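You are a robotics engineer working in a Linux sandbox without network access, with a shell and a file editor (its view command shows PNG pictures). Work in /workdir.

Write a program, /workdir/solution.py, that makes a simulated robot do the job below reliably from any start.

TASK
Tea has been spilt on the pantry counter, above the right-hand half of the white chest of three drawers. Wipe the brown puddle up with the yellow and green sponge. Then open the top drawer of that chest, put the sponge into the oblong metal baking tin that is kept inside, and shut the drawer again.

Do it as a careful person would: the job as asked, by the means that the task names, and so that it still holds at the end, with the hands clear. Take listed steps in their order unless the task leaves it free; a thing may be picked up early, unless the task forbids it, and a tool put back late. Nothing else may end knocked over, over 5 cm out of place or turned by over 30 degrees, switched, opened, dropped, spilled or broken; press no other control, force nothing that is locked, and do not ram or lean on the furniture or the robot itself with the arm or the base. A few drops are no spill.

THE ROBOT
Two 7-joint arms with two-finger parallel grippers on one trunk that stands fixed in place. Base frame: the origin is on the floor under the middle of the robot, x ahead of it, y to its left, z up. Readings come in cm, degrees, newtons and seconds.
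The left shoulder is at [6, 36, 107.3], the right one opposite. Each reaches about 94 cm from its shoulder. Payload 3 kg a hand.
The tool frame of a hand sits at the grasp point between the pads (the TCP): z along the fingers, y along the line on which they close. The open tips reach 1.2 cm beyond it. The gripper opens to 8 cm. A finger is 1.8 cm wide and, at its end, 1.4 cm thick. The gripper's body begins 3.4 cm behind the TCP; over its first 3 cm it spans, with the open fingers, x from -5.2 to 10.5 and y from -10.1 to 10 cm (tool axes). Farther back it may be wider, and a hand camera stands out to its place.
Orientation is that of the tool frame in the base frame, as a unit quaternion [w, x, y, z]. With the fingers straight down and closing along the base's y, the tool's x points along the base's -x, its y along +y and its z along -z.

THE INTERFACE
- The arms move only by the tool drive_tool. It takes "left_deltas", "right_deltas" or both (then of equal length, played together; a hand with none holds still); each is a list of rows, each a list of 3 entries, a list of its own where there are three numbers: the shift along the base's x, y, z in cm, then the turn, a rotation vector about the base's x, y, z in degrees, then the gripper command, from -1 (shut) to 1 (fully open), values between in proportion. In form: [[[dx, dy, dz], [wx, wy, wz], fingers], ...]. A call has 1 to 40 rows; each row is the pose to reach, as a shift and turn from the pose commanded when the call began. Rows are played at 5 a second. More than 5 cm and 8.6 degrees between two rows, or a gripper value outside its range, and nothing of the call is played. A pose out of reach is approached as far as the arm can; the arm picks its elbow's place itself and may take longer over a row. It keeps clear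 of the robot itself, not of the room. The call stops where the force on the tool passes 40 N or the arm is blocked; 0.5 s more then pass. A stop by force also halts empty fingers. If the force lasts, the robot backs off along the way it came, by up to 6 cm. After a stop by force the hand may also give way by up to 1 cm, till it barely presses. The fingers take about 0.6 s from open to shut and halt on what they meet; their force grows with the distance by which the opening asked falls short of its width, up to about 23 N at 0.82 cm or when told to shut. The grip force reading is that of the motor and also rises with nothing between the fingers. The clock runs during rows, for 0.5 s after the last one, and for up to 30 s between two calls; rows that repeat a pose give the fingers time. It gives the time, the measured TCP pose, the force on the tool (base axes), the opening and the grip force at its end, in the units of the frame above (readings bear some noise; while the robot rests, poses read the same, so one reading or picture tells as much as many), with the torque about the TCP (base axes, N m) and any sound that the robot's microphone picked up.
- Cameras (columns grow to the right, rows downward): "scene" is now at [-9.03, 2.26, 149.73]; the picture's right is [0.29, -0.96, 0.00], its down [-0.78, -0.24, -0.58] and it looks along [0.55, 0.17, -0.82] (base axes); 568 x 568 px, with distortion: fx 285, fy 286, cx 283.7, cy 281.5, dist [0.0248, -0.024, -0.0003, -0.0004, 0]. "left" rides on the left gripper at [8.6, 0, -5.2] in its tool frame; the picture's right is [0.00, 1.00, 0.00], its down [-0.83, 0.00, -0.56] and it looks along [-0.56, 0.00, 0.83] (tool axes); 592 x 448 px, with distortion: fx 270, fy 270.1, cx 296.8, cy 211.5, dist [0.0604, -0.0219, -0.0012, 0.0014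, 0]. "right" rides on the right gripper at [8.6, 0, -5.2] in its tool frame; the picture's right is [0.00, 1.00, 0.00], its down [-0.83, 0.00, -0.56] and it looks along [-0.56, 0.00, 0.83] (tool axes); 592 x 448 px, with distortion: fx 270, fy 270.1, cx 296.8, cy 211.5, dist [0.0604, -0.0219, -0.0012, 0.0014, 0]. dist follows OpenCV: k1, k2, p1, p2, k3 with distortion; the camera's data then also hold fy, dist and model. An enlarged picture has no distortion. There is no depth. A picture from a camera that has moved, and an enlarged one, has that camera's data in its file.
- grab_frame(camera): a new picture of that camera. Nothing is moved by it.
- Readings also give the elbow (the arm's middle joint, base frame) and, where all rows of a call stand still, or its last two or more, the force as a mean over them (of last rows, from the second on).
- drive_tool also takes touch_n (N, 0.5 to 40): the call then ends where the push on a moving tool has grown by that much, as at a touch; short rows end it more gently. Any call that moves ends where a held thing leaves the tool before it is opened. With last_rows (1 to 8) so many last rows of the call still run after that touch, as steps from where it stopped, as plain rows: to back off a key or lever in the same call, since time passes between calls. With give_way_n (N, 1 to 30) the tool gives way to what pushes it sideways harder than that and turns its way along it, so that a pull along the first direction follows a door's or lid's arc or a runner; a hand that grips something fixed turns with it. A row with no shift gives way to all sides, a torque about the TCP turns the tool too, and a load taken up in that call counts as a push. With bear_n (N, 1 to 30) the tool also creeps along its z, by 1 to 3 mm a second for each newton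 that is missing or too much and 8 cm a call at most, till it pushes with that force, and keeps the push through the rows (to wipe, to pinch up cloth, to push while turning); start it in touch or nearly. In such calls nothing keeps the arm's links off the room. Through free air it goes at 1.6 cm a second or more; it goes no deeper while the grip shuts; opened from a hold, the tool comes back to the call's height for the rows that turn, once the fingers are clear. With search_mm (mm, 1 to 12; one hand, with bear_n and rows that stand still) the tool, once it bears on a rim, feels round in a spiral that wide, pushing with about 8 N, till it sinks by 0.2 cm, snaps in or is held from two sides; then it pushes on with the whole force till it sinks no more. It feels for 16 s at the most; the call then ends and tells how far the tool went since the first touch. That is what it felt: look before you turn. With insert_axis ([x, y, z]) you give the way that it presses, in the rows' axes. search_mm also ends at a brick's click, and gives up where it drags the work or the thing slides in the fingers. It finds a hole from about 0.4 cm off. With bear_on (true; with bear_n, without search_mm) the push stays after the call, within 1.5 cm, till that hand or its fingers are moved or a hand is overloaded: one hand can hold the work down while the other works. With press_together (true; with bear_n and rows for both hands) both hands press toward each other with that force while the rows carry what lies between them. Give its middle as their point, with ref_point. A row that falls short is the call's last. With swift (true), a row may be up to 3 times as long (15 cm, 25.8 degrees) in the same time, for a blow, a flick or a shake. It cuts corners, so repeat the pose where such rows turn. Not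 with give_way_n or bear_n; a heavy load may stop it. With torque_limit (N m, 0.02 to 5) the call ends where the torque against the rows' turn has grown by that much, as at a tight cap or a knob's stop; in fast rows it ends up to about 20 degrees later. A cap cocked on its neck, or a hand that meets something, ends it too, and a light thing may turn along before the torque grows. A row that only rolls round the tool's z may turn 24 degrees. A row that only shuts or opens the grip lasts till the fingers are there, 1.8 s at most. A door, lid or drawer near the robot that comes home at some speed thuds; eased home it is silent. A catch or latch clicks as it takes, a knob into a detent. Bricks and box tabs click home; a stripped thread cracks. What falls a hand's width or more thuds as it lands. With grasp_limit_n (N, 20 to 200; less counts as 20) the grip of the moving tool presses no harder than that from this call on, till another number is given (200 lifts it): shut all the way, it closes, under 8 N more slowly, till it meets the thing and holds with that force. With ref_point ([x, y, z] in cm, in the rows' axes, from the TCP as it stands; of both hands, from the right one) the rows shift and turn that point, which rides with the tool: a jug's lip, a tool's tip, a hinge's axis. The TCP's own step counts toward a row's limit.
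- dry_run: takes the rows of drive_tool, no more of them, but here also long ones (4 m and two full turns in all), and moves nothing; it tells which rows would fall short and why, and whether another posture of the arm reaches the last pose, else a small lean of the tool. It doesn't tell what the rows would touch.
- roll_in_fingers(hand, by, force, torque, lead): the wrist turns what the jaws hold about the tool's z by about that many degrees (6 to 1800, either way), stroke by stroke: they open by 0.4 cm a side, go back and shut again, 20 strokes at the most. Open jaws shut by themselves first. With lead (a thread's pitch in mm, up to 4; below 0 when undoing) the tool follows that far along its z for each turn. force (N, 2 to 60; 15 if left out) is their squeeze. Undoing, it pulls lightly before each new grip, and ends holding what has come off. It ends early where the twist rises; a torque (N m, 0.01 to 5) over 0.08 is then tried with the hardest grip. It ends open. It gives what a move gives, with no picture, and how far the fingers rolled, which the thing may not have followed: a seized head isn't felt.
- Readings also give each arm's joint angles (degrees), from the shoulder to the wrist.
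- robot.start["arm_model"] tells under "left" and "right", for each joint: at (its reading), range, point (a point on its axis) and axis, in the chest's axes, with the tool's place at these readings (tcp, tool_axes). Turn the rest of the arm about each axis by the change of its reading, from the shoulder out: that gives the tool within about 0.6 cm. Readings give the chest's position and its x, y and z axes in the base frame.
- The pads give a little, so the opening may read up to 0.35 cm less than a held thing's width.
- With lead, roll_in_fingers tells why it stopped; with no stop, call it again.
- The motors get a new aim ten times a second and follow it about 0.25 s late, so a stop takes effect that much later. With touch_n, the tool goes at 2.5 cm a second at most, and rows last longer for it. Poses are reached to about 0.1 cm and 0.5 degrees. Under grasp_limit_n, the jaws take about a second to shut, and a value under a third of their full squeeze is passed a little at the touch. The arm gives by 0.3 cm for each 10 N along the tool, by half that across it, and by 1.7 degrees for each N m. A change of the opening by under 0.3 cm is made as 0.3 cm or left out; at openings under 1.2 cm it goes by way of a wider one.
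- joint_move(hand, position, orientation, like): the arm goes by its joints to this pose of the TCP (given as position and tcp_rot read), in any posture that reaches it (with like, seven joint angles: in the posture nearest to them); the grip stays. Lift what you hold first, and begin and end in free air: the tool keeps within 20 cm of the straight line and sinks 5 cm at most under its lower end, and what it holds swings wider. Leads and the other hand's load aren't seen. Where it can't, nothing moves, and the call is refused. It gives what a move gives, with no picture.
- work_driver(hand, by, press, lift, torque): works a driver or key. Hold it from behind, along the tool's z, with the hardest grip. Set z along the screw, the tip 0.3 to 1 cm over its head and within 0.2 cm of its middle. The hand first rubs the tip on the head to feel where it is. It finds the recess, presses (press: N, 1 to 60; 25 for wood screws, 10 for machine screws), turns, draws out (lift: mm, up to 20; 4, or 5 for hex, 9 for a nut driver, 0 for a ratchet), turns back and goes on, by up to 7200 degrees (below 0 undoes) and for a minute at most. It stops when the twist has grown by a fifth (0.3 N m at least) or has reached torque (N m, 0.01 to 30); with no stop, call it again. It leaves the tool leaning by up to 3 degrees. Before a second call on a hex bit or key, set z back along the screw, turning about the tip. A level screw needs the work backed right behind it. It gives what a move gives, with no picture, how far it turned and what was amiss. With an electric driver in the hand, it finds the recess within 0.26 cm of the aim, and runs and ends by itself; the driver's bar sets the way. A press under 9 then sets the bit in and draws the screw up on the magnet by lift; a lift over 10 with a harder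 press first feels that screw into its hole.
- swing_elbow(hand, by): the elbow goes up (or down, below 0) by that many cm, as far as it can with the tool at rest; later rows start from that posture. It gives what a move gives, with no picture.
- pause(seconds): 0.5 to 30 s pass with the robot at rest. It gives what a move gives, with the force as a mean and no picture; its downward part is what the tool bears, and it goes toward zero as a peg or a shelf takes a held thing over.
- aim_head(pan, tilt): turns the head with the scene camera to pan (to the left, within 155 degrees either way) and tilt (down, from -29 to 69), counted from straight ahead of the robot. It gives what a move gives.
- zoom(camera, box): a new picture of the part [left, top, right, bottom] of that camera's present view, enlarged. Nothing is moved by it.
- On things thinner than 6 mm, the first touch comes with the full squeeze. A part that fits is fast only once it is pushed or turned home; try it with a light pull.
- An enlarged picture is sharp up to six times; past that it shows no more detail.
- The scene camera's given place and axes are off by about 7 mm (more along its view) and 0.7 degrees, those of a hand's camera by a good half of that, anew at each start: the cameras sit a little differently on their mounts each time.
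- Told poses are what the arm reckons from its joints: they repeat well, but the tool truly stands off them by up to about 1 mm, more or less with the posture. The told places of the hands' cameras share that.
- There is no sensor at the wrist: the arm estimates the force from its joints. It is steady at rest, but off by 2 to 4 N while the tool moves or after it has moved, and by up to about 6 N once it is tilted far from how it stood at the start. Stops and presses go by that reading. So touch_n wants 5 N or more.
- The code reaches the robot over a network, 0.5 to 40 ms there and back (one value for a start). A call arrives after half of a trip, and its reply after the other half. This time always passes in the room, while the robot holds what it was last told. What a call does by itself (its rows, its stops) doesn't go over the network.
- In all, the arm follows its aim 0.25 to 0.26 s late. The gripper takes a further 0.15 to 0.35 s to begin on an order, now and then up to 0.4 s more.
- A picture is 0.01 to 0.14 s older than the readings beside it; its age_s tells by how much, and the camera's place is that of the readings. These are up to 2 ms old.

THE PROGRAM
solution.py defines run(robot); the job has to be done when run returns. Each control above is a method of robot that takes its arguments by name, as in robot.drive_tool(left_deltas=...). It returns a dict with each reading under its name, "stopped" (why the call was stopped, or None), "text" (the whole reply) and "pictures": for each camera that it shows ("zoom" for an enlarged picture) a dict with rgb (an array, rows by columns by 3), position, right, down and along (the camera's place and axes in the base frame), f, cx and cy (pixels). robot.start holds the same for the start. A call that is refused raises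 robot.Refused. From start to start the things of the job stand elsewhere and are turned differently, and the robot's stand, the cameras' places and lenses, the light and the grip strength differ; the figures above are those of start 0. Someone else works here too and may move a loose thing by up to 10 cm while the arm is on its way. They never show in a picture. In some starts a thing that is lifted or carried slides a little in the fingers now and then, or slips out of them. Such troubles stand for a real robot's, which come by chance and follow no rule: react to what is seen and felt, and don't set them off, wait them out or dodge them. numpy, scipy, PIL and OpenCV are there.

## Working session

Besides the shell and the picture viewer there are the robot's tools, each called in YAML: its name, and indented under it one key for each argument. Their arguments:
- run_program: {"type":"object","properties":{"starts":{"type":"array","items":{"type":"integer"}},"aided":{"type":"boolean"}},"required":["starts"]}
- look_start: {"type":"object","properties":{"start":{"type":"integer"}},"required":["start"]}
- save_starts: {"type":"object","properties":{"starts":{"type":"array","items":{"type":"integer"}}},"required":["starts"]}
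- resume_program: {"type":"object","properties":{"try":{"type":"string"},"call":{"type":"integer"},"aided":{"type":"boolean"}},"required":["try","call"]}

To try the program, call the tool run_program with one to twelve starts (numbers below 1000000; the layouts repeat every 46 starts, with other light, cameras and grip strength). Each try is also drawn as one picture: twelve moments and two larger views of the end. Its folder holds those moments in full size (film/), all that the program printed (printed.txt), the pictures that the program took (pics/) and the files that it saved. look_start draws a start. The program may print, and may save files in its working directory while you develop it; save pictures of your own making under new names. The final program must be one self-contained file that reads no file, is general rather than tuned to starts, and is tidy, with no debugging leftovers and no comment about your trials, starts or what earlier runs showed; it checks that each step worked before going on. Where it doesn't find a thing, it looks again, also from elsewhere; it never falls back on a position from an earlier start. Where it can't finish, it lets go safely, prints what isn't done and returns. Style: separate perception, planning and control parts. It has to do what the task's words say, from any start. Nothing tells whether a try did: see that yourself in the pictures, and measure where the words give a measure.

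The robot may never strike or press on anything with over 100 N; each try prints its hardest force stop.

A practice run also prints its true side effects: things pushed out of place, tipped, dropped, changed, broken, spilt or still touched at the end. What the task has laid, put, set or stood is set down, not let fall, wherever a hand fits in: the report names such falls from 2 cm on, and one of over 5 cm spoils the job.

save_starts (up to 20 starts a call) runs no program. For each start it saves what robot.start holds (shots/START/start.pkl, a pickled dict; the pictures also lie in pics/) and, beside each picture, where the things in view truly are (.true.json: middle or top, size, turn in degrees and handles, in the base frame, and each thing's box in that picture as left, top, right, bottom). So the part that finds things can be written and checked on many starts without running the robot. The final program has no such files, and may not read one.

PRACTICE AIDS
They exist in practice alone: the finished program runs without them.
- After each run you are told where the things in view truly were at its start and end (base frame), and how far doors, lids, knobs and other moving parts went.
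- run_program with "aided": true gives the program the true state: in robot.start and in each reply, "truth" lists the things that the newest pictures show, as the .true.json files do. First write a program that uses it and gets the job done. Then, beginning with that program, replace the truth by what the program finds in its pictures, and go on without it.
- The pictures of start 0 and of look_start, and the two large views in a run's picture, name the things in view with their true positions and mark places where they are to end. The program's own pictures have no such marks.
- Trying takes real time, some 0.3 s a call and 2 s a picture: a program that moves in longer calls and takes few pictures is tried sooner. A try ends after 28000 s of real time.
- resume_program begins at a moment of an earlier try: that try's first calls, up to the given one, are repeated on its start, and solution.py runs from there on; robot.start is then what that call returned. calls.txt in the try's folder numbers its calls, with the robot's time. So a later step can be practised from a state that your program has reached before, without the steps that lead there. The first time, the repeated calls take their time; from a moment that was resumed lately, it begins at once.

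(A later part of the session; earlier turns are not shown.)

```bash
cd /workdir && wc -l src/*.py && cat build.py && cat src/h_job.py
```

```text
  105 src/a_head.py
  131 src/b_see.py
  117 src/c_see.py
  242 src/d_model.py
  133 src/e_search.py
  232 src/f_motions.py
  117 src/g_control.py
  428 src/h_job.py
   53 src/z_dev.py
 1558 total
import sys,glob
txt=''.join(open(f).read() for f in sorted(glob.glob('/workdir/src/[a-y]_*.py'))).rstrip()+'\n'
open('/workdir/core.py','w').write(txt)
if len(sys.argv)>1:
    if sys.argv[1]!='final': txt+='\n\n'+open('/workdir/src/z_dev.py').read()+(open(sys.argv[1]).read() if sys.argv[1]!='dev' else '')
    open('/workdir/solution.py','w').write(txt)
# ------------------------------------------------------------------------------------------------
# The job
# ------------------------------------------------------------------------------------------------
# A spot to look from is the place of the camera and the point that it faces.
COUNTER_SPOTS = [((-15, -14, 108), (7, -14, 87)), ((-8, -24, 110), (10, -12, 87)), ((-8, 0, 112), (12, -8, 87))]
DRAWER_SPOTS = [((-23, -20, 102), (-5, -20, 66)), ((-18, -10, 98), (0, -20, 66)), ((-26, -26, 106), (0, -18, 66))]
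SLIT_PARTLY_SEEN, SLIT_WHOLLY_SEEN = 0.25, 0.47
WIPE_LAPS, WIPE_SQUASH = 2, 0.35


def other(hand):
    return HANDS[hand == 'left']


class Job:
    def __init__(self, robot):
        self.rig = Rig(robot)
        self.planner = None
        self.rests = {}
        self.busy = None
        self.spot = None
        self.opening = 0.0
        self.tin = None
        self.tin_drawn = False
        self.tea = None
        self.sponge = None
        self.hold = None

    # Moving about

    def room(self, opening=None):
        if opening is not None:
            return pantry(self.rig.base, opening)
        return pantry(self.rig.base, self.opening, self.tin)

    def settle_frame(self, base):
        self.rig.set_base(base)
        self.planner = Planner(self.rig.arms)

    def bystander(self, hand):
        """The spheres of the other arm, as it will stand while this hand works."""
        idle = other(hand)
        return self.rig.arms[idle].spheres(self.rests.get(idle, self.rig.joints(idle)))

    def plan(self, motion, hands=HANDS, stay=False):
        """The best feasible plan and the route to its start, or None."""
        plans = []
        for hand in sorted(hands, key=lambda hand: hand != (self.busy or 'right')):
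            plan = self.planner.plan_for(hand, motion, self.rig.joints(hand), self.bystander(hand), stay)
            route = [] if stay or plan is None else self.route(hand, plan.joints, plan.legs[0].width)
            if plan is not None and route is not None:
                plans.append(plan._replace(route=route, cost=plan.cost + 2 * len(plans)))
                if plan.cost < 1.5 * len(plan.legs):
                    break
        return min(plans, key=lambda plan: plan.cost, default=None)

    def route(self, hand, joints, width):
        leg = Leg(self.room(), max(width, self.rig.width[hand]))
        return self.planner.route(hand, self.rig.joints(hand), joints, leg, self.bystander(hand))

    def begin(self, plan):
        """Bring the plan's hand to the first corner of its path."""
        if plan is None:
            raise Setback('neither arm has room for the next move')
        if self.busy != plan.hand:
            self.rest()
        self.busy, self.spot = plan.hand, None
        self.rig.follow(plan.hand, plan.route)
        self.rig.width[plan.hand] = plan.legs[0].width
        self.rig.move(plan.hand, [plan.corners[0]] * 3)
        return plan

    def rest(self):
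        if self.busy:
            route = self.route(self.busy, self.rests[self.busy], 0)
            if route is None:
                raise Setback(f'the {self.busy} arm finds no way back')
            self.rig.follow(self.busy, route)
            self.busy = self.spot = None

    def views(self, spots):
        """Pictures by a hand's camera, from one spot after the other."""
        for spot in spots:
            if spot != self.spot:
                plan = self.plan(look_motion(self.room(), *np.array(spot)))
                if plan is None:
                    continue
                self.begin(plan)
                self.spot = spot
            yield self.rig.hand_view(self.busy)

    # Finding things

    def sight_chest(self):
        """Fix the chest's frame roughly by the head, and draw both hands back."""
        rig = self.rig
        pan, tilt = rig.state['head pan, tilt']
        aims = [(0, 35), (pan - 35, tilt), (pan + 35, tilt)]
        clearness, chest = find_chest(rig.head_view())
        while clearness < SLIT_PARTLY_SEEN:
            if not aims:
                raise Failure('the chest of drawers is not to be seen')
            rig.aim_head(*aims.pop())
            clearness, chest = find_chest(rig.head_view())
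        self.settle_frame(np.linalg.inv(chest))
        for hand in HANDS:
            self.rests[hand] = self.begin(self.plan(rest_motion(self.room(), rig.base, hand), [hand])).joints
            self.busy = None
        if clearness < SLIT_WHOLLY_SEEN:
            x, y, z = apply(chest, [0, 0, SLIT_Z]) - rig.robot.start['pictures']['scene']['position']
            rig.aim_head(np.degrees(np.arctan2(y, x)), np.degrees(np.arctan2(-z, np.hypot(x, y))))
            clearness_now, chest = find_chest(rig.head_view())
            if clearness_now > clearness:
                self.settle_frame(np.linalg.inv(chest))
        return True

    def measure_chest(self):
        """Correct the chest's frame by a hand's camera; returns whether little was left to correct."""
        for view in self.views(COUNTER_SPOTS):
            error = chest_error(view)
            if error is not None:
                self.settle_frame(np.linalg.inv(error) @ self.rig.base)
                if np.abs(place_of(error)).max() > 3.5:
                    self.spot = None
                return self.spot is not None
        raise Failure('the chest of drawers cannot be made out from close by')

    def sponge_in(self, view):
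        """The sponge on the counter or else on the floor of the open drawer, or None."""
        sponge = find_sponge(view, COUNTER_Z, (-2, 30), (-45, 20))
        if sponge is None and self.opening > 0:
            return find_sponge(view, DRAWER_FLOOR, (FRONT_BACK - self.opening - 1, 15), (-DRAWER_HALF - 1, -5))
        return sponge

    def locate_sponge(self):
        for view in self.views(COUNTER_SPOTS + (DRAWER_SPOTS if self.opening > 0 else [])):
            self.sponge = self.sponge_in(view)
            if self.sponge:
                return
        raise Failure('the sponge is not to be seen')

    def locate_tea(self, spots):
        """Note the outline of the tea, if there is any to be seen."""
        for view in self.views(spots):
            tea = find_tea(view)
            if len(tea) > 40:
                self.tea = cv2.convexHull(tea.astype(np.float32))[:, 0]
                return

    def measure_opening(self, spots):
        for view in self.views(spots):
            opening = drawer_opening(view)
            if opening is not None:
                self.opening = max(opening, 0)
                return opening
        raise Failure("the drawer's front is not to be seen")

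    def look_into_tin(self):
        """Note where the tin is; returns whether the sponge lies in it."""
        for view in self.views(DRAWER_SPOTS):
            self.tin = find_tin(view, self.opening)
            if self.tin is not None:
                return sponge_in_tin(view, self.tin)
        raise Failure('the baking tin is not to be seen')

    # Handling the sponge

    def take_sponge(self, onward, grip):
        """Grasp and lift the sponge so that the onward motion can follow; returns the plan."""
        self.locate_sponge()
        for _ in range(8):
            plan = self.plan(after_pick(self.room(), self.sponge, onward, grip))
            if plan is None and has_moved(pose([*FREE_PLACE, self.sponge.pose[2, 3]]), self.sponge.pose):
                self.free_sponge()
            elif plan is not None and self.grasp(self.begin(plan)):
                return plan
        raise Failure('neither hand finds a way to take the sponge there')

    def free_sponge(self):
        """Bring the sponge to a place with more room: carried if the fingers fit round it, else slid."""
        before = self.sponge.pose
        plan = self.plan(after_pick(self.room(), self.sponge, set_down_motion(self.room()), FETCHING_GRIP))
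        if plan is not None and self.grasp(self.begin(plan)):
            self.set_sponge_down(plan)
        elif not has_moved(before, self.sponge.pose):
            self.drag_sponge()
        self.locate_sponge()

    def drag_sponge(self):
        plan = self.begin(self.plan(drag_motion(self.room(), self.sponge)))
        self.rig.drive(plan.hand, plan.corners[1:3], 0.5, touch_n=15)
        self.rig.move(plan.hand, [lifted(self.rig.tool(plan.hand), 5)])

    def grasp(self, plan):
        """From the hover, take the sponge if it still lies where the plan has it; returns whether it did."""
        rig, planned = self.rig, self.sponge
        seen = self.sponge_in(rig.hand_view(plan.hand))
        if seen is not None:
            self.sponge = seen._replace(pose=aligned(seen.pose, planned.pose))
            if has_moved(planned.pose, seen.pose):
                return False
            hover, grasp = self.sponge.pose @ np.linalg.inv(planned.pose) @ plan.corners[:2]
            touched = rig.drive(plan.hand, [hover, grasp], 1, touch_n=7)
            if not touched and sponge_match(rig.hand_view(plan.hand), seen) > 0.45:
                rig.set_fingers(plan.hand, plan.legs[1].width)
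                self.hold = plan.legs[1].hold
                self.carry([plan.corners[2]], 1)
                return True
            rig.move(plan.hand, [hover])
        self.locate_sponge()
        return False

    def carry(self, corners, step=2.0, **options):
        """Drive with the sponge in the fingers; with touch_n, returns whether it met something."""
        stopped = self.rig.drive(self.busy, corners, step, **options)
        if not self.rig.gripping(self.busy):
            self.hold = None
            raise Setback('the sponge is no longer in the fingers')
        if stopped and not options:
            raise Setback(f'the {self.busy} hand was held up: {stopped}')
        return stopped

    def lay_down(self, way, down):
        """Carry the sponge along the way, lower it until it rests and let go."""
        self.carry(way)
        self.carry([down], 0.4, touch_n=5)
        self.hold = None
        self.rig.set_fingers(self.busy, 8)
        self.rig.move(self.busy, [lifted(down, 7)])

    def set_sponge_down(self, plan):
        *_, via, over, down, _ = plan.corners
        self.lay_down([via, over], down)

    def let_go_safely(self):
        """Lower a sponge that is still held onto whatever lies under it, and let go."""
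        if self.hold:
            self.hold, start = None, self.rig.tool(self.busy)
            self.rig.drive(self.busy, [lifted(start, DRAWER_FLOOR - start[2, 3])], 0.4, touch_n=5)
            self.rig.set_fingers(self.busy, RELEASE_WIDTH)
            self.rig.drive(self.busy, [lifted(start, 3)])

    def let_go_in_tin(self, clear, over):
        """Open the fingers gently, and wider as they rise, so that they take nothing with them."""
        rig, hand = self.rig, self.busy
        self.hold = None
        for _ in range(3):
            for width in np.linspace(RELEASE_WIDTH - 1.6, RELEASE_WIDTH, 5):
                rig.set_fingers(hand, width)
            if rig.finger_gap(hand) > RELEASE_WIDTH - 0.3:
                break
            rig.set_fingers(hand, rig.finger_gap(hand) - 0.8)
            rig.move(hand, [lifted(rig.tool(hand), 0.6)])
        for stop in np.linspace(rig.tool(hand), clear, 4):
            rig.move(hand, [stop], 0.5)
            rig.set_fingers(hand, widest_release(self.room(), [stop, clear, over]))

    # The steps

    def persist(self, step, tries=5):
        """Do a step until it reports that it has worked."""
        for _ in range(tries):
            try:
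                if step():
                    return
            except Setback as setback:
                print(f'Setback: {setback}.')
            finally:
                self.let_go_safely()
        raise Failure('several tries came to nothing')

    def wipe(self):
        """Returns whether the counter is dry afterwards."""
        rig = self.rig
        if self.tea is None:
            self.locate_tea(COUNTER_SPOTS)
        if self.tea is None:
            raise Failure('the tea is not to be seen')
        plan = self.take_sponge(wipe_motion(self.room(), self.tea), WIPING_GRIP)
        _, grasp, start, via, over, *lap, _ = plan.corners
        lap = lifted(np.array(lap), -WIPE_SQUASH)
        try:
            self.carry([via, over])
            self.carry(lap[:1], 0.4, touch_n=10)
            for _ in range(WIPE_LAPS):
                self.carry(lap, 1.0)
            self.tea = None
        finally:
            rig.drive(plan.hand, [lifted(rig.tool(plan.hand), 2.5)])
            if self.hold:
                onward = in_hand(rig.tool(plan.hand), self.hold, set_down_motion(self.room()))
                aside = self.plan(onward, [plan.hand], stay=True)
                if aside is None:
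                    self.lay_down([over, via, start], grasp)
                else:
                    self.set_sponge_down(aside)
        self.locate_tea(COUNTER_SPOTS[:1])
        return self.tea is None

    def open_drawer(self):
        """Returns whether the drawer is out as far as it can come."""
        wanted, before = free_travel(self.rig.base), self.opening
        if before < 8:
            self.pull_handle(wanted)
        else:
            self.hook_front(wanted)
        opening = self.measure_opening(DRAWER_SPOTS)
        return opening > wanted - 1 or wanted - 4 < opening < before + 0.5

    def pull_handle(self, wanted):
        rig = self.rig
        plan = self.begin(self.plan(handle_motion(self.room, self.opening, wanted)))
        _, grasp, pulled, _ = plan.corners
        hand = plan.hand
        try:
            rig.move(hand, [backed(grasp, 3.5)], touch_n=8)
            if not rig.drive(hand, [backed(grasp, -1)], 0.15, touch_n=6):
                raise Setback("the fingers did not meet the drawer's front")
            rig.move(hand, [backed(rig.tool(hand), 0.5)])
            for width in 1.75, 1.3, 0:
                rig.set_fingers(hand, width, give_way_n=5)
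            start = rig.tool(hand)
            goal = shifted(start, place_of(pulled) - place_of(grasp))
            if not rig.drive(hand, [goal], 1, touch_n=34):
                rig.drive(hand, [goal], 0.3, touch_n=10)
            self.opening += start[0, 3] - rig.tool(hand)[0, 3]
        finally:
            rig.set_fingers(hand, HANDLE_WIDTH)
            rig.drive(hand, [backed(rig.tool(hand), 4)], 1)

    def hook_front(self, wanted):
        rig = self.rig
        plan = self.begin(self.plan(hook_motion(self.room, self.opening, wanted)))
        _, hooked, pulled, _, _ = plan.corners
        try:
            rig.move(plan.hand, [hooked], 1, touch_n=8)
            if not rig.drive(plan.hand, [pulled], 1, touch_n=34):
                rig.drive(plan.hand, [pulled], 0.3, touch_n=10)
            self.opening = wanted
        finally:
            clear = shifted(rig.tool(plan.hand), [1.5, 0, 0])
            rig.drive(plan.hand, [clear, lifted(clear, 6)])

    def draw_tin(self):
        """Bring a tin that reaches far back under the counter a little nearer, if there is room to."""
        rig, before = self.rig, self.tin
        plan = self.plan(tin_motion(self.room(), self.tin))
        if plan is None:
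            return
        high, over, inside, hooked, drawn, *_ = self.begin(plan).corners
        try:
            rig.move(plan.hand, [over, inside], 1, touch_n=8)
            rig.drive(plan.hand, [hooked, drawn], 0.4, touch_n=10)
        finally:
            clear = shifted(rig.tool(plan.hand), (place_of(inside) - place_of(hooked)) / 2)
            rig.drive(plan.hand, [clear, lifted(clear, 4), high], 1.5)
            self.look_into_tin()
            self.tin_drawn = has_moved(before, self.tin)

    def stow(self):
        """Returns whether the sponge lies in the tin."""
        rig = self.rig
        if self.look_into_tin():
            return True
        if abs(self.tin[0, 0]) > 0.8 and not self.tin_drawn:
            self.draw_tin()
        plan = self.take_sponge(stow_motion(self.room(), self.tin), STOWING_GRIP)
        _, grasp, start, high, low, over, final, clear = plan.corners[:8]
        way_out = []
        try:
            self.carry([high])
            tin = find_tin(rig.hand_view(plan.hand), self.opening)
            if tin is not None and has_moved(self.tin, tin):
                raise Setback('the tin has been moved')
            for last, corner in (high, low), (low, over):
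                way_out.insert(0, last)
                if self.carry([corner], 1, touch_n=9):
                    raise Setback('the hand met something in the drawer')
            way_out.insert(0, over)
            self.carry([final], 0.4, touch_n=6)
            if rig.tool(plan.hand)[2, 3] > final[2, 3] + 1:
                raise Setback('the sponge does not go down into the tin')
            self.let_go_in_tin(clear, over)
        finally:
            rig.drive(plan.hand, way_out or [rig.tool(plan.hand)], 1.5)
            if self.hold:
                self.lay_down([start], grasp)
        return self.look_into_tin()

    def shut_drawer(self):
        """Returns whether the drawer is shut."""
        rig = self.rig
        self.tin = None
        plan = self.begin(self.plan(shut_motion(self.room, self.opening)))
        _, ready, begin, midway, home, away = plan.corners
        try:
            rig.move(plan.hand, [ready], touch_n=8)
            if not rig.drive(plan.hand, [begin, midway, shifted(home, [-1.5, 0, 0])], 1, touch_n=34):
                push = -rig.force(plan.hand)[0]
                rig.drive(plan.hand, [shifted(home, [0.6, 0, 0])], 0.15, touch_n=np.clip(32 - push, 8, 32))
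            self.opening = max(home[0, 3] - rig.tool(plan.hand)[0, 3], 0)
        finally:
            rig.drive(plan.hand, [shifted(rig.tool(plan.hand), place_of(away) - place_of(home))])
        return self.measure_opening(COUNTER_SPOTS[:1] + DRAWER_SPOTS) < 0.6


def run(robot):
    job = Job(robot)
    steps = {'find the chest of drawers': job.sight_chest,
             'measure where it stands': job.measure_chest,
             'wipe up the tea': job.wipe,
             'open the drawer': job.open_drawer,
             'put the sponge into the tin': job.stow,
             'shut the drawer': job.shut_drawer}
    undone = []
    for name, step in steps.items():
        if undone and not (step == job.shut_drawer and job.opening > 0):
            undone.append(name)
            continue
        try:
            job.persist(step)
        except (Failure, robot.Refused) as reason:
            undone.append(f'{name} ({reason})')
    try:
        job.rest()
    except (Setback, robot.Refused) as reason:
        undone.append(f'draw the hand back ({reason})')
    print(f"Not done: {'; '.join(undone)}." if undone else 'Done.')
```

```bash
cd /workdir && cat x8.py; wc runs/038_start921/trace.txt; cut -c1-220 runs/038_start921/trace.txt | tail -150
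```

```text
def experiment(robot):
    job=Job(robot)
    for step in job.sight_chest, job.measure_chest, job.open_drawer: job.persist(step)
    carry=Job.carry; state={'n':0}
    def faulty(self,corners,step=2.0,**o):
        if state['n']==0:
            state['n']=1; carry(self,corners,step,**o); raise Setback('made-up hold-up after the lift')
        if state['n']==1 and o.get('touch_n')==9:
            state['n']=2; t=self.rig.tool(self.busy)
            self.rig.move(self.busy,[pose([-16,-21,t[2,3]],axes_of(t)),pose([-16,-21,83],axes_of(t))]); self.rig.set_fingers(self.busy,8); self.rig.move(self.busy,[t])
            self.hold=None; raise Setback('made-up slip')
        return carry(self,corners,step,**o)
    Job.carry=faulty
    job.persist(job.stow); print('Done')
  381  4293 26120 runs/038_start921/trace.txt
  sponge None
plan right views 0.2 in 0s (0.6 -3.5 107.8|0.11 -0.04 -0.99|-20) (0.6 -3.5 107.8|0.11 -0.04 -0.99|-20)
  #171 follow right [[-80, -11, 46, 128, 12, 54, -21]]
  #172 415s r (0.6 -3.5 107.9|0.11 -0.03 -0.99|-20) w8.0/0.0 F[-1, -1, 0] q[-74, -10, 40, 128, 10, 54, -20]  
  view 35 #173 right views
  sponge None
  sponge None
plan right views 0.1 in 0s (-15.1 -19.9 95.7|-0.13 0.00 -0.99|-1) (-15.1 -19.9 95.7|-0.13 0.00 -0.99|-1)
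  #174 follow right [[-83, 8, 28, 126, -13, 51, -46]]
  #175 418s r (-15.0 -19.9 95.8|-0.13 -0.00 -0.99|-1) w8.0/0.0 F[-1, -1, 0] q[-82, 8, 26, 126, -13, 51, -46]  
  view 36 #176 right views
  sponge None
  sponge ('(-14.97 -19.79 63.00 yaw 170.5)', array([9. , 6.2, 3.2]))
plan right take_sponge 15.3 in 26s (-14.8 -19.8 70.9|-0.17 0.10 -0.98|171) (-14.8 -19.8 63.9|-0.17 0.10 -0.98|171) (-14.8 -19.8 69.6|-0.17 0.10 -0.98|171) (-9.0 -17.0 92.4|0.17 0.05 -0.98|-0) (-9.0 -17.0 71.4|0.17 0.05 -
plan left take_sponge None
  #180 follow right [[-88, 26, 40, 137, -36, 48, -111], [-98, 53, 41, 114, -57, 48, -189]]
  #181 456s r (-14.8 -19.8 70.8|-0.17 0.10 -0.98|170) w8.0/0.1 F[0, -1, 1] q[-98, 53, 41, 115, -57, 48, -189]  
  view 37 #182 right grasp
  sponge None
  sponge None
plan right views 1.1 in 0s (-5.5 -14.1 104.7|0.21 0.01 -0.98|4) (-5.5 -14.1 104.7|0.21 0.01 -0.98|4)
  #187 follow right [[-95, 14, 45, 129, -23, 56, -143], [-93, -4, 45, 128, 17, 49, -62]]
  #188 466s r (-5.5 -14.1 104.7|0.22 0.01 -0.98|4) w8.0/0.1 F[-1, 1, -1] q[-90, -4, 42, 128, 16, 48, -62]  
  view 38 #189 right views
  sponge None
  sponge None
plan right views 0.1 in 0s (-0.2 -18.8 106.2|0.13 0.09 -0.99|33) (-0.2 -18.8 106.2|0.13 0.09 -0.99|33)
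  #190 follow right [[-85, 14, 41, 106, 0, 61, -79]]
  #191 469s r (-0.2 -18.7 106.3|0.14 0.08 -0.99|33) w8.0/0.2 F[-2, 0, -2] q[-86, 14, 42, 107, 0, 61, -78]  
  view 39 #192 right views
  sponge None
  sponge None
plan right views 0.2 in 0s (0.6 -3.5 107.8|0.11 -0.04 -0.99|-20) (0.6 -3.5 107.8|0.11 -0.04 -0.99|-20)
  #194 follow right [[-83, -12, 49, 128, 13, 54, -22]]
  #195 473s r (0.6 -3.4 107.8|0.11 -0.04 -0.99|-20) w8.0/0.2 F[-1, 0, 0] q[-83, -12, 48, 128, 13, 54, -22]  
  view 40 #196 right views
  sponge None
  sponge None
plan right views 0.1 in 0s (-15.2 -19.9 95.7|-0.13 0.00 -0.99|-1) (-15.2 -19.9 95.7|-0.13 0.00 -0.99|-1)
  #197 follow right [[-91, 9, 36, 126, -15, 52, -45]]
  #198 478s r (-15.4 -20.1 95.8|-0.13 0.01 -0.99|-1) w8.0/0.1 F[0, 0, 1] q[-90, 9, 35, 126, -14, 52, -46]  
  view 41 #199 right views
  sponge None
  sponge ('(-15.06 -19.83 63.00 yaw 169.4)', array([9. , 6.2, 3.2]))
plan right take_sponge 12.6 in 27s (-14.9 -19.9 70.9|-0.17 0.08 -0.98|169) (-14.9 -19.9 63.9|-0.17 0.08 -0.98|169) (-14.9 -19.9 71.5|-0.17 0.08 -0.98|169) (-5.3 -14.8 92.6|0.15 0.08 -0.99|-0) (-5.3 -14.8 72.6|0.15 0.08 -
  #203 follow right [[-91, 19, 44, 135, -29, 50, -85], [-96, 51, 38, 115, -56, 46, -188]]
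  #204 514s r (-14.8 -19.8 70.9|-0.17 0.08 -0.98|169) w8.0/0.1 F[-1, 0, 0] q[-96, 51, 38, 116, -56, 45, -188]  
  view 42 #205 right grasp
  sponge None
  sponge None
plan right views 1.1 in 0s (-5.5 -14.1 104.7|0.21 0.01 -0.98|4) (-5.5 -14.1 104.7|0.21 0.01 -0.98|4)
  #209 follow right [[-93, 19, 43, 128, -24, 45, -112], [-91, -4, 43, 128, 16, 49, -62]]
  #210 523s r (-5.5 -14.1 104.8|0.22 0.01 -0.98|4) w8.0/0.0 F[-1, -1, -1] q[-90, -4, 42, 128, 17, 48, -63]  
  view 43 #211 right views
  sponge None
  sponge None
plan right views 0.1 in 0s (-0.2 -18.8 106.2|0.13 0.09 -0.99|33) (-0.2 -18.8 106.2|0.13 0.09 -0.99|33)
  #212 follow right [[-85, 14, 41, 106, 0, 61, -79]]
  #213 526s r (-0.2 -18.8 106.2|0.13 0.09 -0.99|33) w8.0/0.0 F[-2, 0, -1] q[-85, 14, 41, 106, 0, 61, -78]  
  view 44 #214 right views
  sponge None
  sponge None
plan right views 0.2 in 0s (0.6 -3.5 107.8|0.11 -0.04 -0.99|-20) (0.6 -3.5 107.8|0.11 -0.04 -0.99|-20)
  #216 follow right [[-83, -12, 49, 128, 13, 54, -22]]
  #217 530s r (0.5 -3.5 107.9|0.10 -0.04 -0.99|-20) w8.0/0.0 F[-1, 1, 0] q[-84, -12, 49, 128, 13, 55, -22]  
  view 45 #218 right views
  sponge None
  sponge None
plan right views 0.1 in 0s (-15.2 -19.9 95.7|-0.13 0.00 -0.99|-1) (-15.2 -19.9 95.7|-0.13 0.00 -0.99|-1)
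  #219 follow right [[-92, 9, 37, 126, -15, 52, -45]]
  #220 533s r (-15.2 -19.9 95.8|-0.13 -0.00 -0.99|-1) w8.0/0.0 F[0, 0, 0] q[-91, 9, 36, 126, -15, 52, -45]  
  view 46 #221 right views
  sponge None
  sponge ('(-14.97 -19.80 63.00 yaw 169.9)', array([9. , 6.2, 3.2]))
plan right take_sponge 12.6 in 27s (-14.8 -19.8 71.0|-0.19 0.06 -0.98|170) (-14.8 -19.8 64.0|-0.19 0.06 -0.98|170) (-14.8 -19.8 71.7|-0.19 0.06 -0.98|170) (-7.3 -17.1 92.6|0.18 0.06 -0.98|-0) (-7.3 -17.1 73.0|0.18 0.06 -
  #225 follow right [[-88, 26, 39, 124, -26, 54, -83], [-95, 51, 38, 115, -57, 46, -187]]
  #226 570s r (-14.8 -19.9 71.0|-0.19 0.06 -0.98|170) w8.0/0.1 F[0, 0, 1] q[-94, 50, 37, 116, -56, 45, -188]  
  view 47 #227 right grasp
  sponge None
  sponge None
plan right views 1.1 in 0s (-5.5 -14.1 104.7|0.21 0.01 -0.98|4) (-5.5 -14.1 104.7|0.21 0.01 -0.98|4)
  #231 follow right [[-94, 36, 41, 123, -45, 39, -164], [-89, -4, 41, 128, 16, 49, -62]]
  #232 578s r (-5.5 -14.1 104.8|0.21 0.01 -0.98|4) w8.0/0.0 F[-1, -1, -2] q[-90, -4, 42, 128, 16, 48, -62]  
  view 48 #233 right views
  sponge None
  sponge None
plan right views 0.1 in 0s (-0.2 -18.8 106.2|0.13 0.09 -0.99|33) (-0.2 -18.8 106.2|0.13 0.09 -0.99|33)
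  #234 follow right [[-85, 14, 41, 106, 0, 61, -79]]
  #235 582s r (-0.2 -18.8 106.3|0.13 0.09 -0.99|33) w8.0/0.0 F[-1, 2, 0] q[-86, 14, 42, 106, 0, 61, -78]  
  view 49 #236 right views
  sponge None
  sponge None
plan right views 0.2 in 0s (0.6 -3.5 107.8|0.11 -0.04 -0.99|-20) (0.6 -3.5 107.8|0.11 -0.04 -0.99|-20)
  #238 follow right [[-84, -12, 49, 128, 13, 54, -22]]
  #239 586s r (0.5 -3.5 107.8|0.10 -0.04 -0.99|-20) w8.0/0.2 F[-1, -1, -2] q[-84, -12, 49, 128, 13, 55, -22]  
  view 50 #240 right views
  sponge None
  sponge None
plan right views 0.1 in 0s (-15.2 -19.9 95.7|-0.13 0.00 -0.99|-1) (-15.2 -19.9 95.7|-0.13 0.00 -0.99|-1)
  #241 follow right [[-92, 9, 37, 126, -15, 52, -45]]
  #242 591s r (-15.2 -20.0 95.7|-0.13 -0.00 -0.99|-1) w8.0/0.0 F[-1, -1, -2] q[-91, 9, 36, 126, -15, 52, -45]  
  view 51 #243 right views
  sponge None
  sponge ('(-14.99 -19.78 63.00 yaw 170.1)', array([9. , 6.2, 3.2]))
plan right take_sponge 12.2 in 27s (-14.9 -19.8 70.8|-0.18 0.09 -0.98|170) (-14.9 -19.8 63.8|-0.18 0.09 -0.98|170) (-14.9 -19.8 71.3|-0.18 0.09 -0.98|170) (-5.2 -18.7 92.5|0.17 0.08 -0.98|-0) (-5.2 -18.7 71.9|0.17 0.08 -
  #247 follow right [[-86, 15, 39, 135, -19, 43, -85], [-97, 53, 40, 115, -57, 48, -189]]
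  #248 627s r (-15.0 -19.8 70.8|-0.18 0.10 -0.98|170) w8.0/0.0 F[0, 0, 1] q[-96, 52, 39, 115, -56, 47, -189]  
  view 52 #249 right grasp
  sponge None
  sponge None
plan right views 1.1 in 0s (-5.5 -14.1 104.7|0.21 0.01 -0.98|4) (-5.5 -14.1 104.7|0.21 0.01 -0.98|4)
  #253 follow right [[-90, 33, 38, 127, -38, 46, -133], [-91, -4, 43, 128, 17, 49, -62]]
  #254 636s r (-5.5 -14.1 104.7|0.21 0.01 -0.98|4) w8.0/0.1 F[-1, -1, -1] q[-88, -4, 40, 128, 16, 48, -62]  
  view 53 #255 right views
  sponge None
  sponge None
plan right views 0.1 in 0s (-0.2 -18.8 106.2|0.13 0.09 -0.99|33) (-0.2 -18.8 106.2|0.13 0.09 -0.99|33)
  #256 follow right [[-84, 14, 40, 106, 0, 61, -79]]
  #257 639s r (-0.2 -18.7 106.2|0.14 0.09 -0.99|33) w8.0/0.0 F[1, 0, 0] q[-84, 14, 40, 106, 0, 61, -79]  
  view 54 #258 right views
  sponge None
  sponge None
plan right views 0.2 in 0s (0.6 -3.5 107.8|0.11 -0.04 -0.99|-20) (0.6 -3.5 107.8|0.11 -0.04 -0.99|-20)
  #260 follow right [[-82, -12, 48, 128, 13, 54, -22]]
  #261 643s r (0.6 -3.4 107.8|0.11 -0.04 -0.99|-20) w8.0/0.1 F[-1, -1, -1] q[-83, -12, 48, 128, 13, 54, -22]  
  view 55 #262 right views
  sponge None
  sponge None
plan right views 0.1 in 0s (-15.2 -19.9 95.7|-0.13 0.00 -0.99|-1) (-15.2 -19.9 95.7|-0.13 0.00 -0.99|-1)
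  #263 follow right [[-91, 9, 36, 126, -15, 52, -45]]
  #264 647s r (-15.1 -19.9 95.8|-0.13 -0.01 -0.99|-1) w8.0/0.0 F[-1, -1, -1] q[-90, 9, 35, 126, -15, 51, -45]  
  view 56 #265 right views
  sponge None
  sponge ('(-14.99 -19.83 63.00 yaw 170.1)', array([9. , 6.2, 3.2]))
Traceback (most recent call last):
  File "solution.py", line 1558, in run
    try: globals().get('experiment',_run)(Proxy(robot))
         ~~~~~~~~~~~~~~~~~~~~~~~~~~~~~~~~^^^^^^^^^^^^^^
  File "solution.py", line 1576, in experiment
    job.persist(job.stow); print('Done')
    ~~~~~~~~~~~^^^^^^^^^^
  File "solution.py", line 1341, in persist
    if step():
       ~~~~^^
  File "solution.py", line 1444, in stow
    plan = self.take_sponge(stow_motion(self.room(), self.tin), STOWING_GRIP)
  File "solution.py", line 1254, in take_sponge
    raise Failure('neither hand finds a way to take the sponge there')
<run_path>.Failure: neither hand finds a way to take the sponge there
```

```bash
cd /workdir && cat src/a_head.py src/b_see.py src/c_see.py; ls runs/038_start921/pics | sed -n 70,90p
```

```text
"""Wipe up the tea, put the sponge into the baking tin in the top drawer and shut the drawer.

Lengths are in cm, angles in degrees, poses are 4 x 4 matrices. Unless a name says otherwise they
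are in the chest's frame, which is found in the pictures: its origin lies on the floor midway under
the top drawer's two handles, n runs into the chest, l to the left and z up.
"""
from collections import namedtuple
from functools import partial
from itertools import product

import cv2
import numpy as np
from scipy.spatial.transform import Rotation

# ------------------------------------------------------------------------------------------------
# Build of the furniture and sizes of the things
# ------------------------------------------------------------------------------------------------
COUNTER_Z, COUNTER_EDGE = 87.5, 2.65
FRONT_FACE, FRONT_BACK, FRONT_TOP, FRONT_HALF = 2.7, 4.6, 79.0, 36.5
DRAWER_FLOOR, DRAWER_HALF, DRAWER_TRAVEL = 61.4, 33.5, 29.0
SLIT_N, SLIT_Z, SLIT_HALF = 4.9, 79.5, 35.2
HANDLE_L, HANDLE_Z = 20.3, 70.2
SPONGE = np.array([9.0, 6.2, 3.2])
TIN, TIN_WALL, TIN_FLOOR = np.array([22.0, 11.0, 6.0]), 0.3, 0.4


class Failure(Exception):
    """A step cannot be finished."""


# ------------------------------------------------------------------------------------------------
# Geometry
# ------------------------------------------------------------------------------------------------
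def turn(axis, degrees):
    """Rotation matrices about 'x', 'y' or 'z'."""
    vectors = np.multiply.outer(degrees, np.eye(3)['xyz'.index(axis)])
    return Rotation.from_rotvec(vectors, degrees=True).as_matrix()


def pose(position, rotation=np.eye(3)):
    position, rotation = np.asarray(position, float), np.asarray(rotation, float)
    result = np.zeros(np.broadcast_shapes(position.shape[:-1], rotation.shape[:-2]) + (4, 4))
    result[..., :3, :3], result[..., :3, 3], result[..., 3, 3] = rotation, position, 1
    return result


def place_of(poses):
    return poses[..., :3, 3]


def axes_of(poses):
    return poses[..., :3, :3]


def shifted(poses, shift):
    return pose(place_of(poses) + shift, axes_of(poses))


def apply(frame, points):
    return np.asarray(points, float) @ axes_of(frame).T + place_of(frame)


def grid(*axes):
    """All combinations of the axes' values, with the coordinates in the last dimension."""
    return np.stack(np.meshgrid(*axes, indexing='ij'), -1).astype(float)


def difference(start, end):
    """Shift and rotation vector that lead from one pose to another."""
    relative = axes_of(end) @ np.swapaxes(axes_of(start), -1, -2)
    spin = Rotation.from_matrix(relative.reshape(-1, 3, 3)).as_rotvec(degrees=True)
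    return place_of(end) - place_of(start), spin.reshape(relative.shape[:-1])


def aligned(oblong, reference):
    """Of the two poses that an oblong thing can be said to have, the one nearer to the reference."""
    return oblong @ pose([0, 0, 0], turn('z', 180 * (oblong[:3, 0] @ reference[:3, 0] < 0)))


def has_moved(before, after):
    """Whether an oblong thing lies clearly elsewhere than before."""
    shift, spin = difference(before, aligned(after, before))
    return np.linalg.norm(shift) > 1.1 or np.linalg.norm(spin) > 7


def interpolate(corners, step, angle):
    """Poses along straight legs through corners (..., k, 4, 4), and the indices of those at corners."""
    poses, ends = [corners[..., 0, :, :]], [0]
    for leg in range(corners.shape[-3] - 1):
        start = corners[..., leg, :, :]
        shift, spin = difference(start, corners[..., leg + 1, :, :])
        count = int(np.ceil(max(np.linalg.norm(shift, axis=-1).max() / step,
                                np.linalg.norm(spin, axis=-1).max() / angle, 1)))
        for part in np.arange(1, count + 1) / count:
            rotation = Rotation.from_rotvec(spin * part, degrees=True).as_matrix()
            poses.append(pose(place_of(start) + shift * part, rotation @ axes_of(start)))
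        ends.append(len(poses) - 1)
    return np.stack(poses, -3), ends


def tool_axes(yaw=0.0, pitch=0.0, roll=0.0):
    """Fingers down; pitch points them along the heading yaw, roll to the left of it."""
    return turn('z', yaw) @ turn('y', -np.asarray(pitch)) @ turn('x', roll) @ np.diag([-1., 1, -1])


# ------------------------------------------------------------------------------------------------
# Perception
# ------------------------------------------------------------------------------------------------
Sponge = namedtuple('Sponge', 'pose size')


class View:
    """A white-balanced picture, with its camera's pose in a frame of our choice."""

    def __init__(self, picture, frame=np.eye(4)):
        self.picture = picture
        axes = np.transpose([picture['right'], picture['down'], picture['along']])
        self.camera = np.linalg.inv(frame) @ pose(picture['position'], axes)
        rgb = picture['rgb'].astype(np.float32) + 1
        level = rgb.mean(2)
        low, high = np.percentile(level, [70, 95])
        white = np.median(rgb[(level >= low) & (level <= high)], 0)
        self.rgb = rgb / white
        self.grey = self.rgb.mean(2)
        self.blind = np.zeros(level.shape, np.uint8)

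    def project(self, points):
        local = apply(np.linalg.inv(self.camera), points)
        flat = local[..., :2] / np.maximum(local[..., 2:], 1e-3)
        flat = np.clip(flat, -1.6, 1.6)
        x, y = flat[..., 0], flat[..., 1]
        k1, k2, p1, p2, k3 = self.picture.get('dist', [0] * 5)
        square = x * x + y * y
        radial = 1 + square * (k1 + square * (k2 + square * k3))
        u = x * radial + 2 * p1 * x * y + p2 * (square + 2 * x * x)
        v = y * radial + 2 * p2 * x * y + p1 * (square + 2 * y * y)
        return np.stack([u * self.picture['f'] + self.picture['cx'],
                         v * self.picture.get('fy', self.picture['f']) + self.picture['cy']], -1)

    def sample(self, image, points, outside=0.0):
        """Values of an image of this view at a two-dimensional array of points."""
        return cv2.remap(image.astype(np.float32), self.project(points).astype(np.float32), None,
                         cv2.INTER_LINEAR, borderValue=[outside] * 3)

    def sees(self, points):
        return self.sample(self.blind, points, outside=1) < 0.01

    def outline(self, corners):
        """Mask of the pixels that a convex body with these corners covers."""
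        hull = cv2.convexHull(self.project(corners).astype(np.int32))
        return cv2.fillConvexPoly(np.zeros_like(self.blind), hull, 1) > 0

    def hide(self, bodies):
        """Mark convex bodies, each given by its corners, as standing in front of the scene."""
        for corners in bodies:
            self.blind[self.outline(corners)] = 1


def level_grid(n_range, l_range, z, step):
    return grid(np.arange(*n_range, step), np.arange(*l_range, step), [z])[:, :, 0]


def mount_error(view):
    """Shift of a hand camera from its told place, from where the open fingers' black pads end.

    The view is in the tool's frame.
    """
    seam = np.vstack([np.linspace([0.95, 4.86, 0.8], [0.95, 4.86, -0.5], 8),
                      np.linspace([0.85, 4.7, -0.63], [-0.5, 4.7, -0.63], 8)])
    grey = cv2.GaussianBlur(view.grey, (0, 0), 1)
    error = np.zeros(3)
    for span, width in (1.2, 0.2), (0.25, 0.08), (0.05, 0.06):
        trials = error + grid(*[np.linspace(-span, span, 13)] * 3).reshape(-1, 1, 3)
        contrast = sum(sign * view.sample(grey, (seam + [0, sign * width, 0]) * [1, side, 1] - trials)
                       for side in (1, -1) for sign in (1, -1)).mean(1)
        error = trials[contrast.argmax(), 0]
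    return error


def dark_lines(grey, width):
    """How much darker than its light surroundings each pixel of a narrow line is, from 0 to 1."""
    around = cv2.morphologyEx(grey, cv2.MORPH_CLOSE, np.ones((width, width), np.uint8))
    return (around - grey) / np.maximum(around, 0.5)


def find_chest(view):
    """How clearly the long black slit over the chest's top drawer shows, and the chest's pose."""
    step, reach = 0.4, 130
    ground = level_grid((-reach, reach), (-reach, reach), SLIT_Z, step)
    lines = view.sample(np.where(view.blind, 0.15, dark_lines(view.grey, 7).clip(0, 0.5)), ground)
    middle = (reach / step, reach / step)
    offsets = np.abs(np.arange(-100, 101) * step)
    slit = offsets < SLIT_HALF - 0.5
    beyond = offsets > SLIT_HALF + 1
    template = (slit / slit.sum() - 0.5 * beyond / beyond.sum())[None].astype(np.float32)
    best, chest = 0, None
    for yaw in np.arange(-110, 110.1, 0.5):
        spin = cv2.getRotationMatrix2D(middle, -yaw, 1)
        spin[1, 2] -= (reach + 25) / step
        score = cv2.filter2D(cv2.warpAffine(lines, spin, (len(lines), 200)), -1, template)
        row, column = np.unravel_index(score.argmax(), score.shape)
        if score[row, column] > best:
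            best = score[row, column]
            rotation = turn('z', yaw)
            chest = pose(rotation @ [25 + row * step - SLIT_N, column * step - reach, 0], rotation)
    return best, chest


def chest_error(view):
    """The chest's true pose in the view's chest frame, from a close look at the slit, or None."""
    strip = level_grid((SLIT_N - 4, SLIT_N + 4), (-56, 56), SLIT_Z, 0.1)
    n, l = strip[:, 0, 0], strip[0, :, 1]
    grey = view.sample(view.grey, strip, outside=1)
    seen = view.sees(strip).all(0)
    depth = 1 - grey / np.maximum(np.percentile(grey, 60, axis=0), 0.1)
    weight = np.clip(depth - 0.55, 0, 1)
    centre = (weight * n[:, None]).sum(0) / (weight.sum(0) + 1e-9)
    used = seen & (depth.max(0) > 0.7)
    for tolerance in 2.0, 0.8, 0.3:
        if used.sum() < 250:
            return None
        line = np.polyfit(l[used], centre[used], 1)
        used = seen & (depth.max(0) > 0.7) & (np.abs(np.polyval(line, l) - centre) < tolerance)
    on_line = np.abs(n[:, None] - np.polyval(line, l)) < 0.25
    profile = (depth * on_line).sum(0) / np.maximum(on_line.sum(0), 1)
    dark = cv2.medianBlur((seen & (profile > 0.5)).astype(np.uint8)[None], 7)[0]
    runs = np.flatnonzero(np.diff(np.r_[0, dark, 0])).reshape(-1, 2)
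    right, left = max(runs, key=np.ptp, default=(0, 0))
    ends = [l[end] - side * SLIT_HALF for side, end in ((-1, right), (1, left))
            if left - right > 250 and seen[max(end - 10, 0):end + 10].sum() == 20]
    if not ends:
        return None
    rotation = turn('z', -np.degrees(np.arctan(line[0])))
    return pose([np.polyval(line, np.mean(ends)) - SLIT_N, np.mean(ends), 0], rotation)


def coloured(view, hues, least_saturation):
    hue, saturation, value = cv2.split(cv2.cvtColor(cv2.GaussianBlur(view.rgb, (0, 0), 0.7), cv2.COLOR_RGB2HSV))
    return (hue > hues[0]) & (hue < hues[1]) & (saturation > least_saturation) & (value > 0.03)


def without_specks(mask, size):
    disc = cv2.getStructuringElement(cv2.MORPH_ELLIPSE, (size, size))
    return cv2.morphologyEx(mask.astype(np.uint8), cv2.MORPH_OPEN, disc)


def sponge_mask(view):
    """Patches of yellow and green that are vivid or have some of the scourer's dark green in them."""
    mask = without_specks(coloured(view, (41.5, 150), 0.3), 3)
    mask = cv2.morphologyEx(mask, cv2.MORPH_CLOSE, np.ones((3, 3), np.uint8))
    count, labels = cv2.connectedComponents(mask)
    size, green, vivid = (np.bincount(labels[part], minlength=count) for part in (
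        labels > 0, coloured(view, (100, 150), 0.3), coloured(view, (43.5, 150), 0.5)))
    return ((size > 20) & ((green > 0.02 * size) | (vivid > 0.5 * size)))[labels]


def find_sponge(view, floor, n_range, l_range):
    """The sponge as it rests on a level surface, on whichever of its sides, or None.

    Its footprint is where both its foot and its top fall within its outline in the picture.
    """
    step, halo = 0.15, 0.4
    mask = sponge_mask(view)
    ground = level_grid(n_range, l_range, floor, step)
    best, found = 1.3, None
    for size in SPONGE, SPONGE[[0, 2, 1]], SPONGE[[1, 2, 0]]:
        footprint = np.minimum(view.sample(mask, ground + [0, 0, 0.3]),
                               view.sample(mask, ground + [0, 0, size[2] - 0.15])) > 0.5
        for outline in cv2.findContours(without_specks(footprint, 5), cv2.RETR_EXTERNAL, cv2.CHAIN_APPROX_NONE)[0]:
            points = ground[outline[:, 0, 1], outline[:, 0, 0], :2].astype(np.float32)
            middle, sides, yaw = cv2.minAreaRect(points)
            yaw += 90 * (sides[1] > sides[0])
            filled = cv2.contourArea(points) / (sides[0] * sides[1] + 1e-9)
            misfit = np.abs(np.sort(sides)[::-1] - halo - size[:2]).max() + 5 * max(0.88 - filled, 0)
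            if misfit < best:
                best, found = misfit, Sponge(pose([*middle, floor + size[2] / 2], turn('z', yaw)), size)
    return found


def sponge_match(view, sponge):
    """How well the sponge in the picture covers the place given, from 0 to 1."""
    expected = view.outline(apply(sponge.pose, box_corners(np.zeros(3), sponge.size / 2)))
    seen, free = sponge_mask(view), view.blind == 0
    return (expected & seen & free).sum() / max(((expected | seen) & free).sum(), 1)


def sponge_in_tin(view, tin):
    """Whether the sponge shows within the tin's rim and nowhere juts out over it."""
    plane = level_grid((-15, 15), (-10, 10), TIN[2], 0.2)
    shaded_yellow = without_specks(coloured(view, (38, 60), 0.6) & (view.grey > 0.1), 5)
    area = 0.2 ** 2 * view.sample(sponge_mask(view) | shaded_yellow, apply(tin, plane))
    within = (np.abs(plane[..., :2]) < TIN[:2] / 2 + 0.5).all(-1)
    return area[within].sum() > 12 and area[~within].sum() < 5


def find_tea(view):
    """Points (n, l) of the tea on the counter over the right-hand half of the chest."""
    step = 0.15
    ground = level_grid((COUNTER_EDGE + 0.5, 19), (-FRONT_HALF, 0), COUNTER_Z, step)
    brown = coloured(view, (25, 41.5), 0.3) & (view.grey > 0.2) & (view.blind == 0)
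    brown &= cv2.dilate(sponge_mask(view).astype(np.uint8), np.ones((9, 9), np.uint8)) == 0
    wet = ground[without_specks(view.sample(brown, ground) > 0.5, 5) > 0, :2]
    return wet[np.linalg.norm(wet - np.median(wet, 0), axis=1) < 11] if len(wet) else wet


def drawer_opening(view):
    """How far the top drawer is out, or None: its front is the first light edge before a black gap."""
    openings = np.arange(-2, DRAWER_TRAVEL + 3, 0.1)
    edge = grid(FRONT_BACK - openings, np.linspace(-31, 31, 63), [FRONT_TOP])[:, :, 0]
    light = np.minimum(*(view.sample(view.grey, edge - [d, 0, 0], outside=1) for d in (0.4, 1.3)))
    dark = view.sample(view.grey, edge + [0.35, 0, 0])
    seen = view.sees(edge) & view.sees(edge - [0.7, 0, 0])
    count = np.maximum(seen.sum(1), 20)
    sharp = (seen & (light > 0.3) & (dark < 0.32 * light)).sum(1) > 0.6 * count
    if not sharp.any():
        return None
    first = np.abs(openings - openings[sharp][0] - 0.5) < 1
    return openings[(first * ((light - dark) * seen).sum(1) / count).argmax()]


def find_tin(view, opening):
    """Pose of the tin's foot, x along its length, or None: a grey oblong with a rim, on brown wood."""
    step, rim = 0.2, DRAWER_FLOOR + TIN[2]
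    ground = level_grid((FRONT_BACK - opening - 2, 47 - opening), (-DRAWER_HALF - 4, 8), rim, step)
    eye = place_of(view.camera)

    def passing(z):
        return ground + (eye - ground) * (z - rim) / (eye[2] - rim)
    seen = (view.sees(ground) & (passing(80)[..., 0] < SLIT_N - 0.5) & (passing(84.6)[..., 0] < COUNTER_EDGE - 0.5)
            & (passing(FRONT_TOP)[..., 0] > FRONT_BACK - opening + 0.5)).astype(np.float32)
    rgb = view.sample(cv2.GaussianBlur(view.rgb, (0, 0), 0.8), ground)
    smooth = cv2.GaussianBlur(rgb, (0, 0), 1)
    red, _, blue = cv2.split(smooth)
    brown = np.clip((red - blue) / (red + blue + 0.03), 0, 0.4) / 0.4 - 0.5
    colour = np.clip(np.ptp(smooth, axis=2) / (smooth.max(2) + smooth.min(2) + 0.03), 0, 0.4) / 0.4 - 0.5
    colour *= 1 - view.sample(sponge_mask(view), ground)
    light = np.log(rgb[..., 2] + 0.03)
    shine = np.clip(cv2.GaussianBlur(light, (0, 0), 0.7) - cv2.GaussianBlur(light, (0, 0), 2.5), -0.2, 0.2) / 0.2
    offsets = grid(*[np.arange(-70, 71) * step] * 2)

    def fit(yaw):
        corner = np.abs(offsets @ turn('z', yaw)[:2, :2]) - TIN[:2] / 2 + 1.2
        out = np.linalg.norm(np.maximum(corner, 0), axis=-1) + np.minimum(corner.max(-1), 0) - 1.2
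        terms = ((brown, (out > 0.1) & (out < 1.2), 1), (colour, (out < -0.2) & (out > -1.2), -1),
                 (colour, out < -1.2, -0.7), (shine, np.abs(out + 0.1) < 0.15, 1))
        score = sum(cv2.filter2D(image * seen, -1, (weight * band / band.sum()).astype(np.float32),
                                 borderType=cv2.BORDER_CONSTANT) for image, band, weight in terms)
        return score.max(), yaw, ground.reshape(-1, 3)[score.argmax()]
    _, yaw, _ = max(map(fit, range(0, 180, 4)), key=lambda result: result[0])
    score, yaw, middle = max(map(fit, yaw + np.arange(-3, 3.1, 0.75)), key=lambda result: result[0])
    return pose([*middle[:2], DRAWER_FLOOR], turn('z', yaw)) if score > 0.55 else None


180_right.png
188_right.json
188_right.png
194_right.json
194_right.png
197_right.json
197_right.png
202_right.json
202_right.png
205_right.json
205_right.png
212_right.json
212_right.png
219_right.json
219_right.png
222_right.json
222_right.png
226_right.json
226_right.png
230_right.json
230_right.png
```

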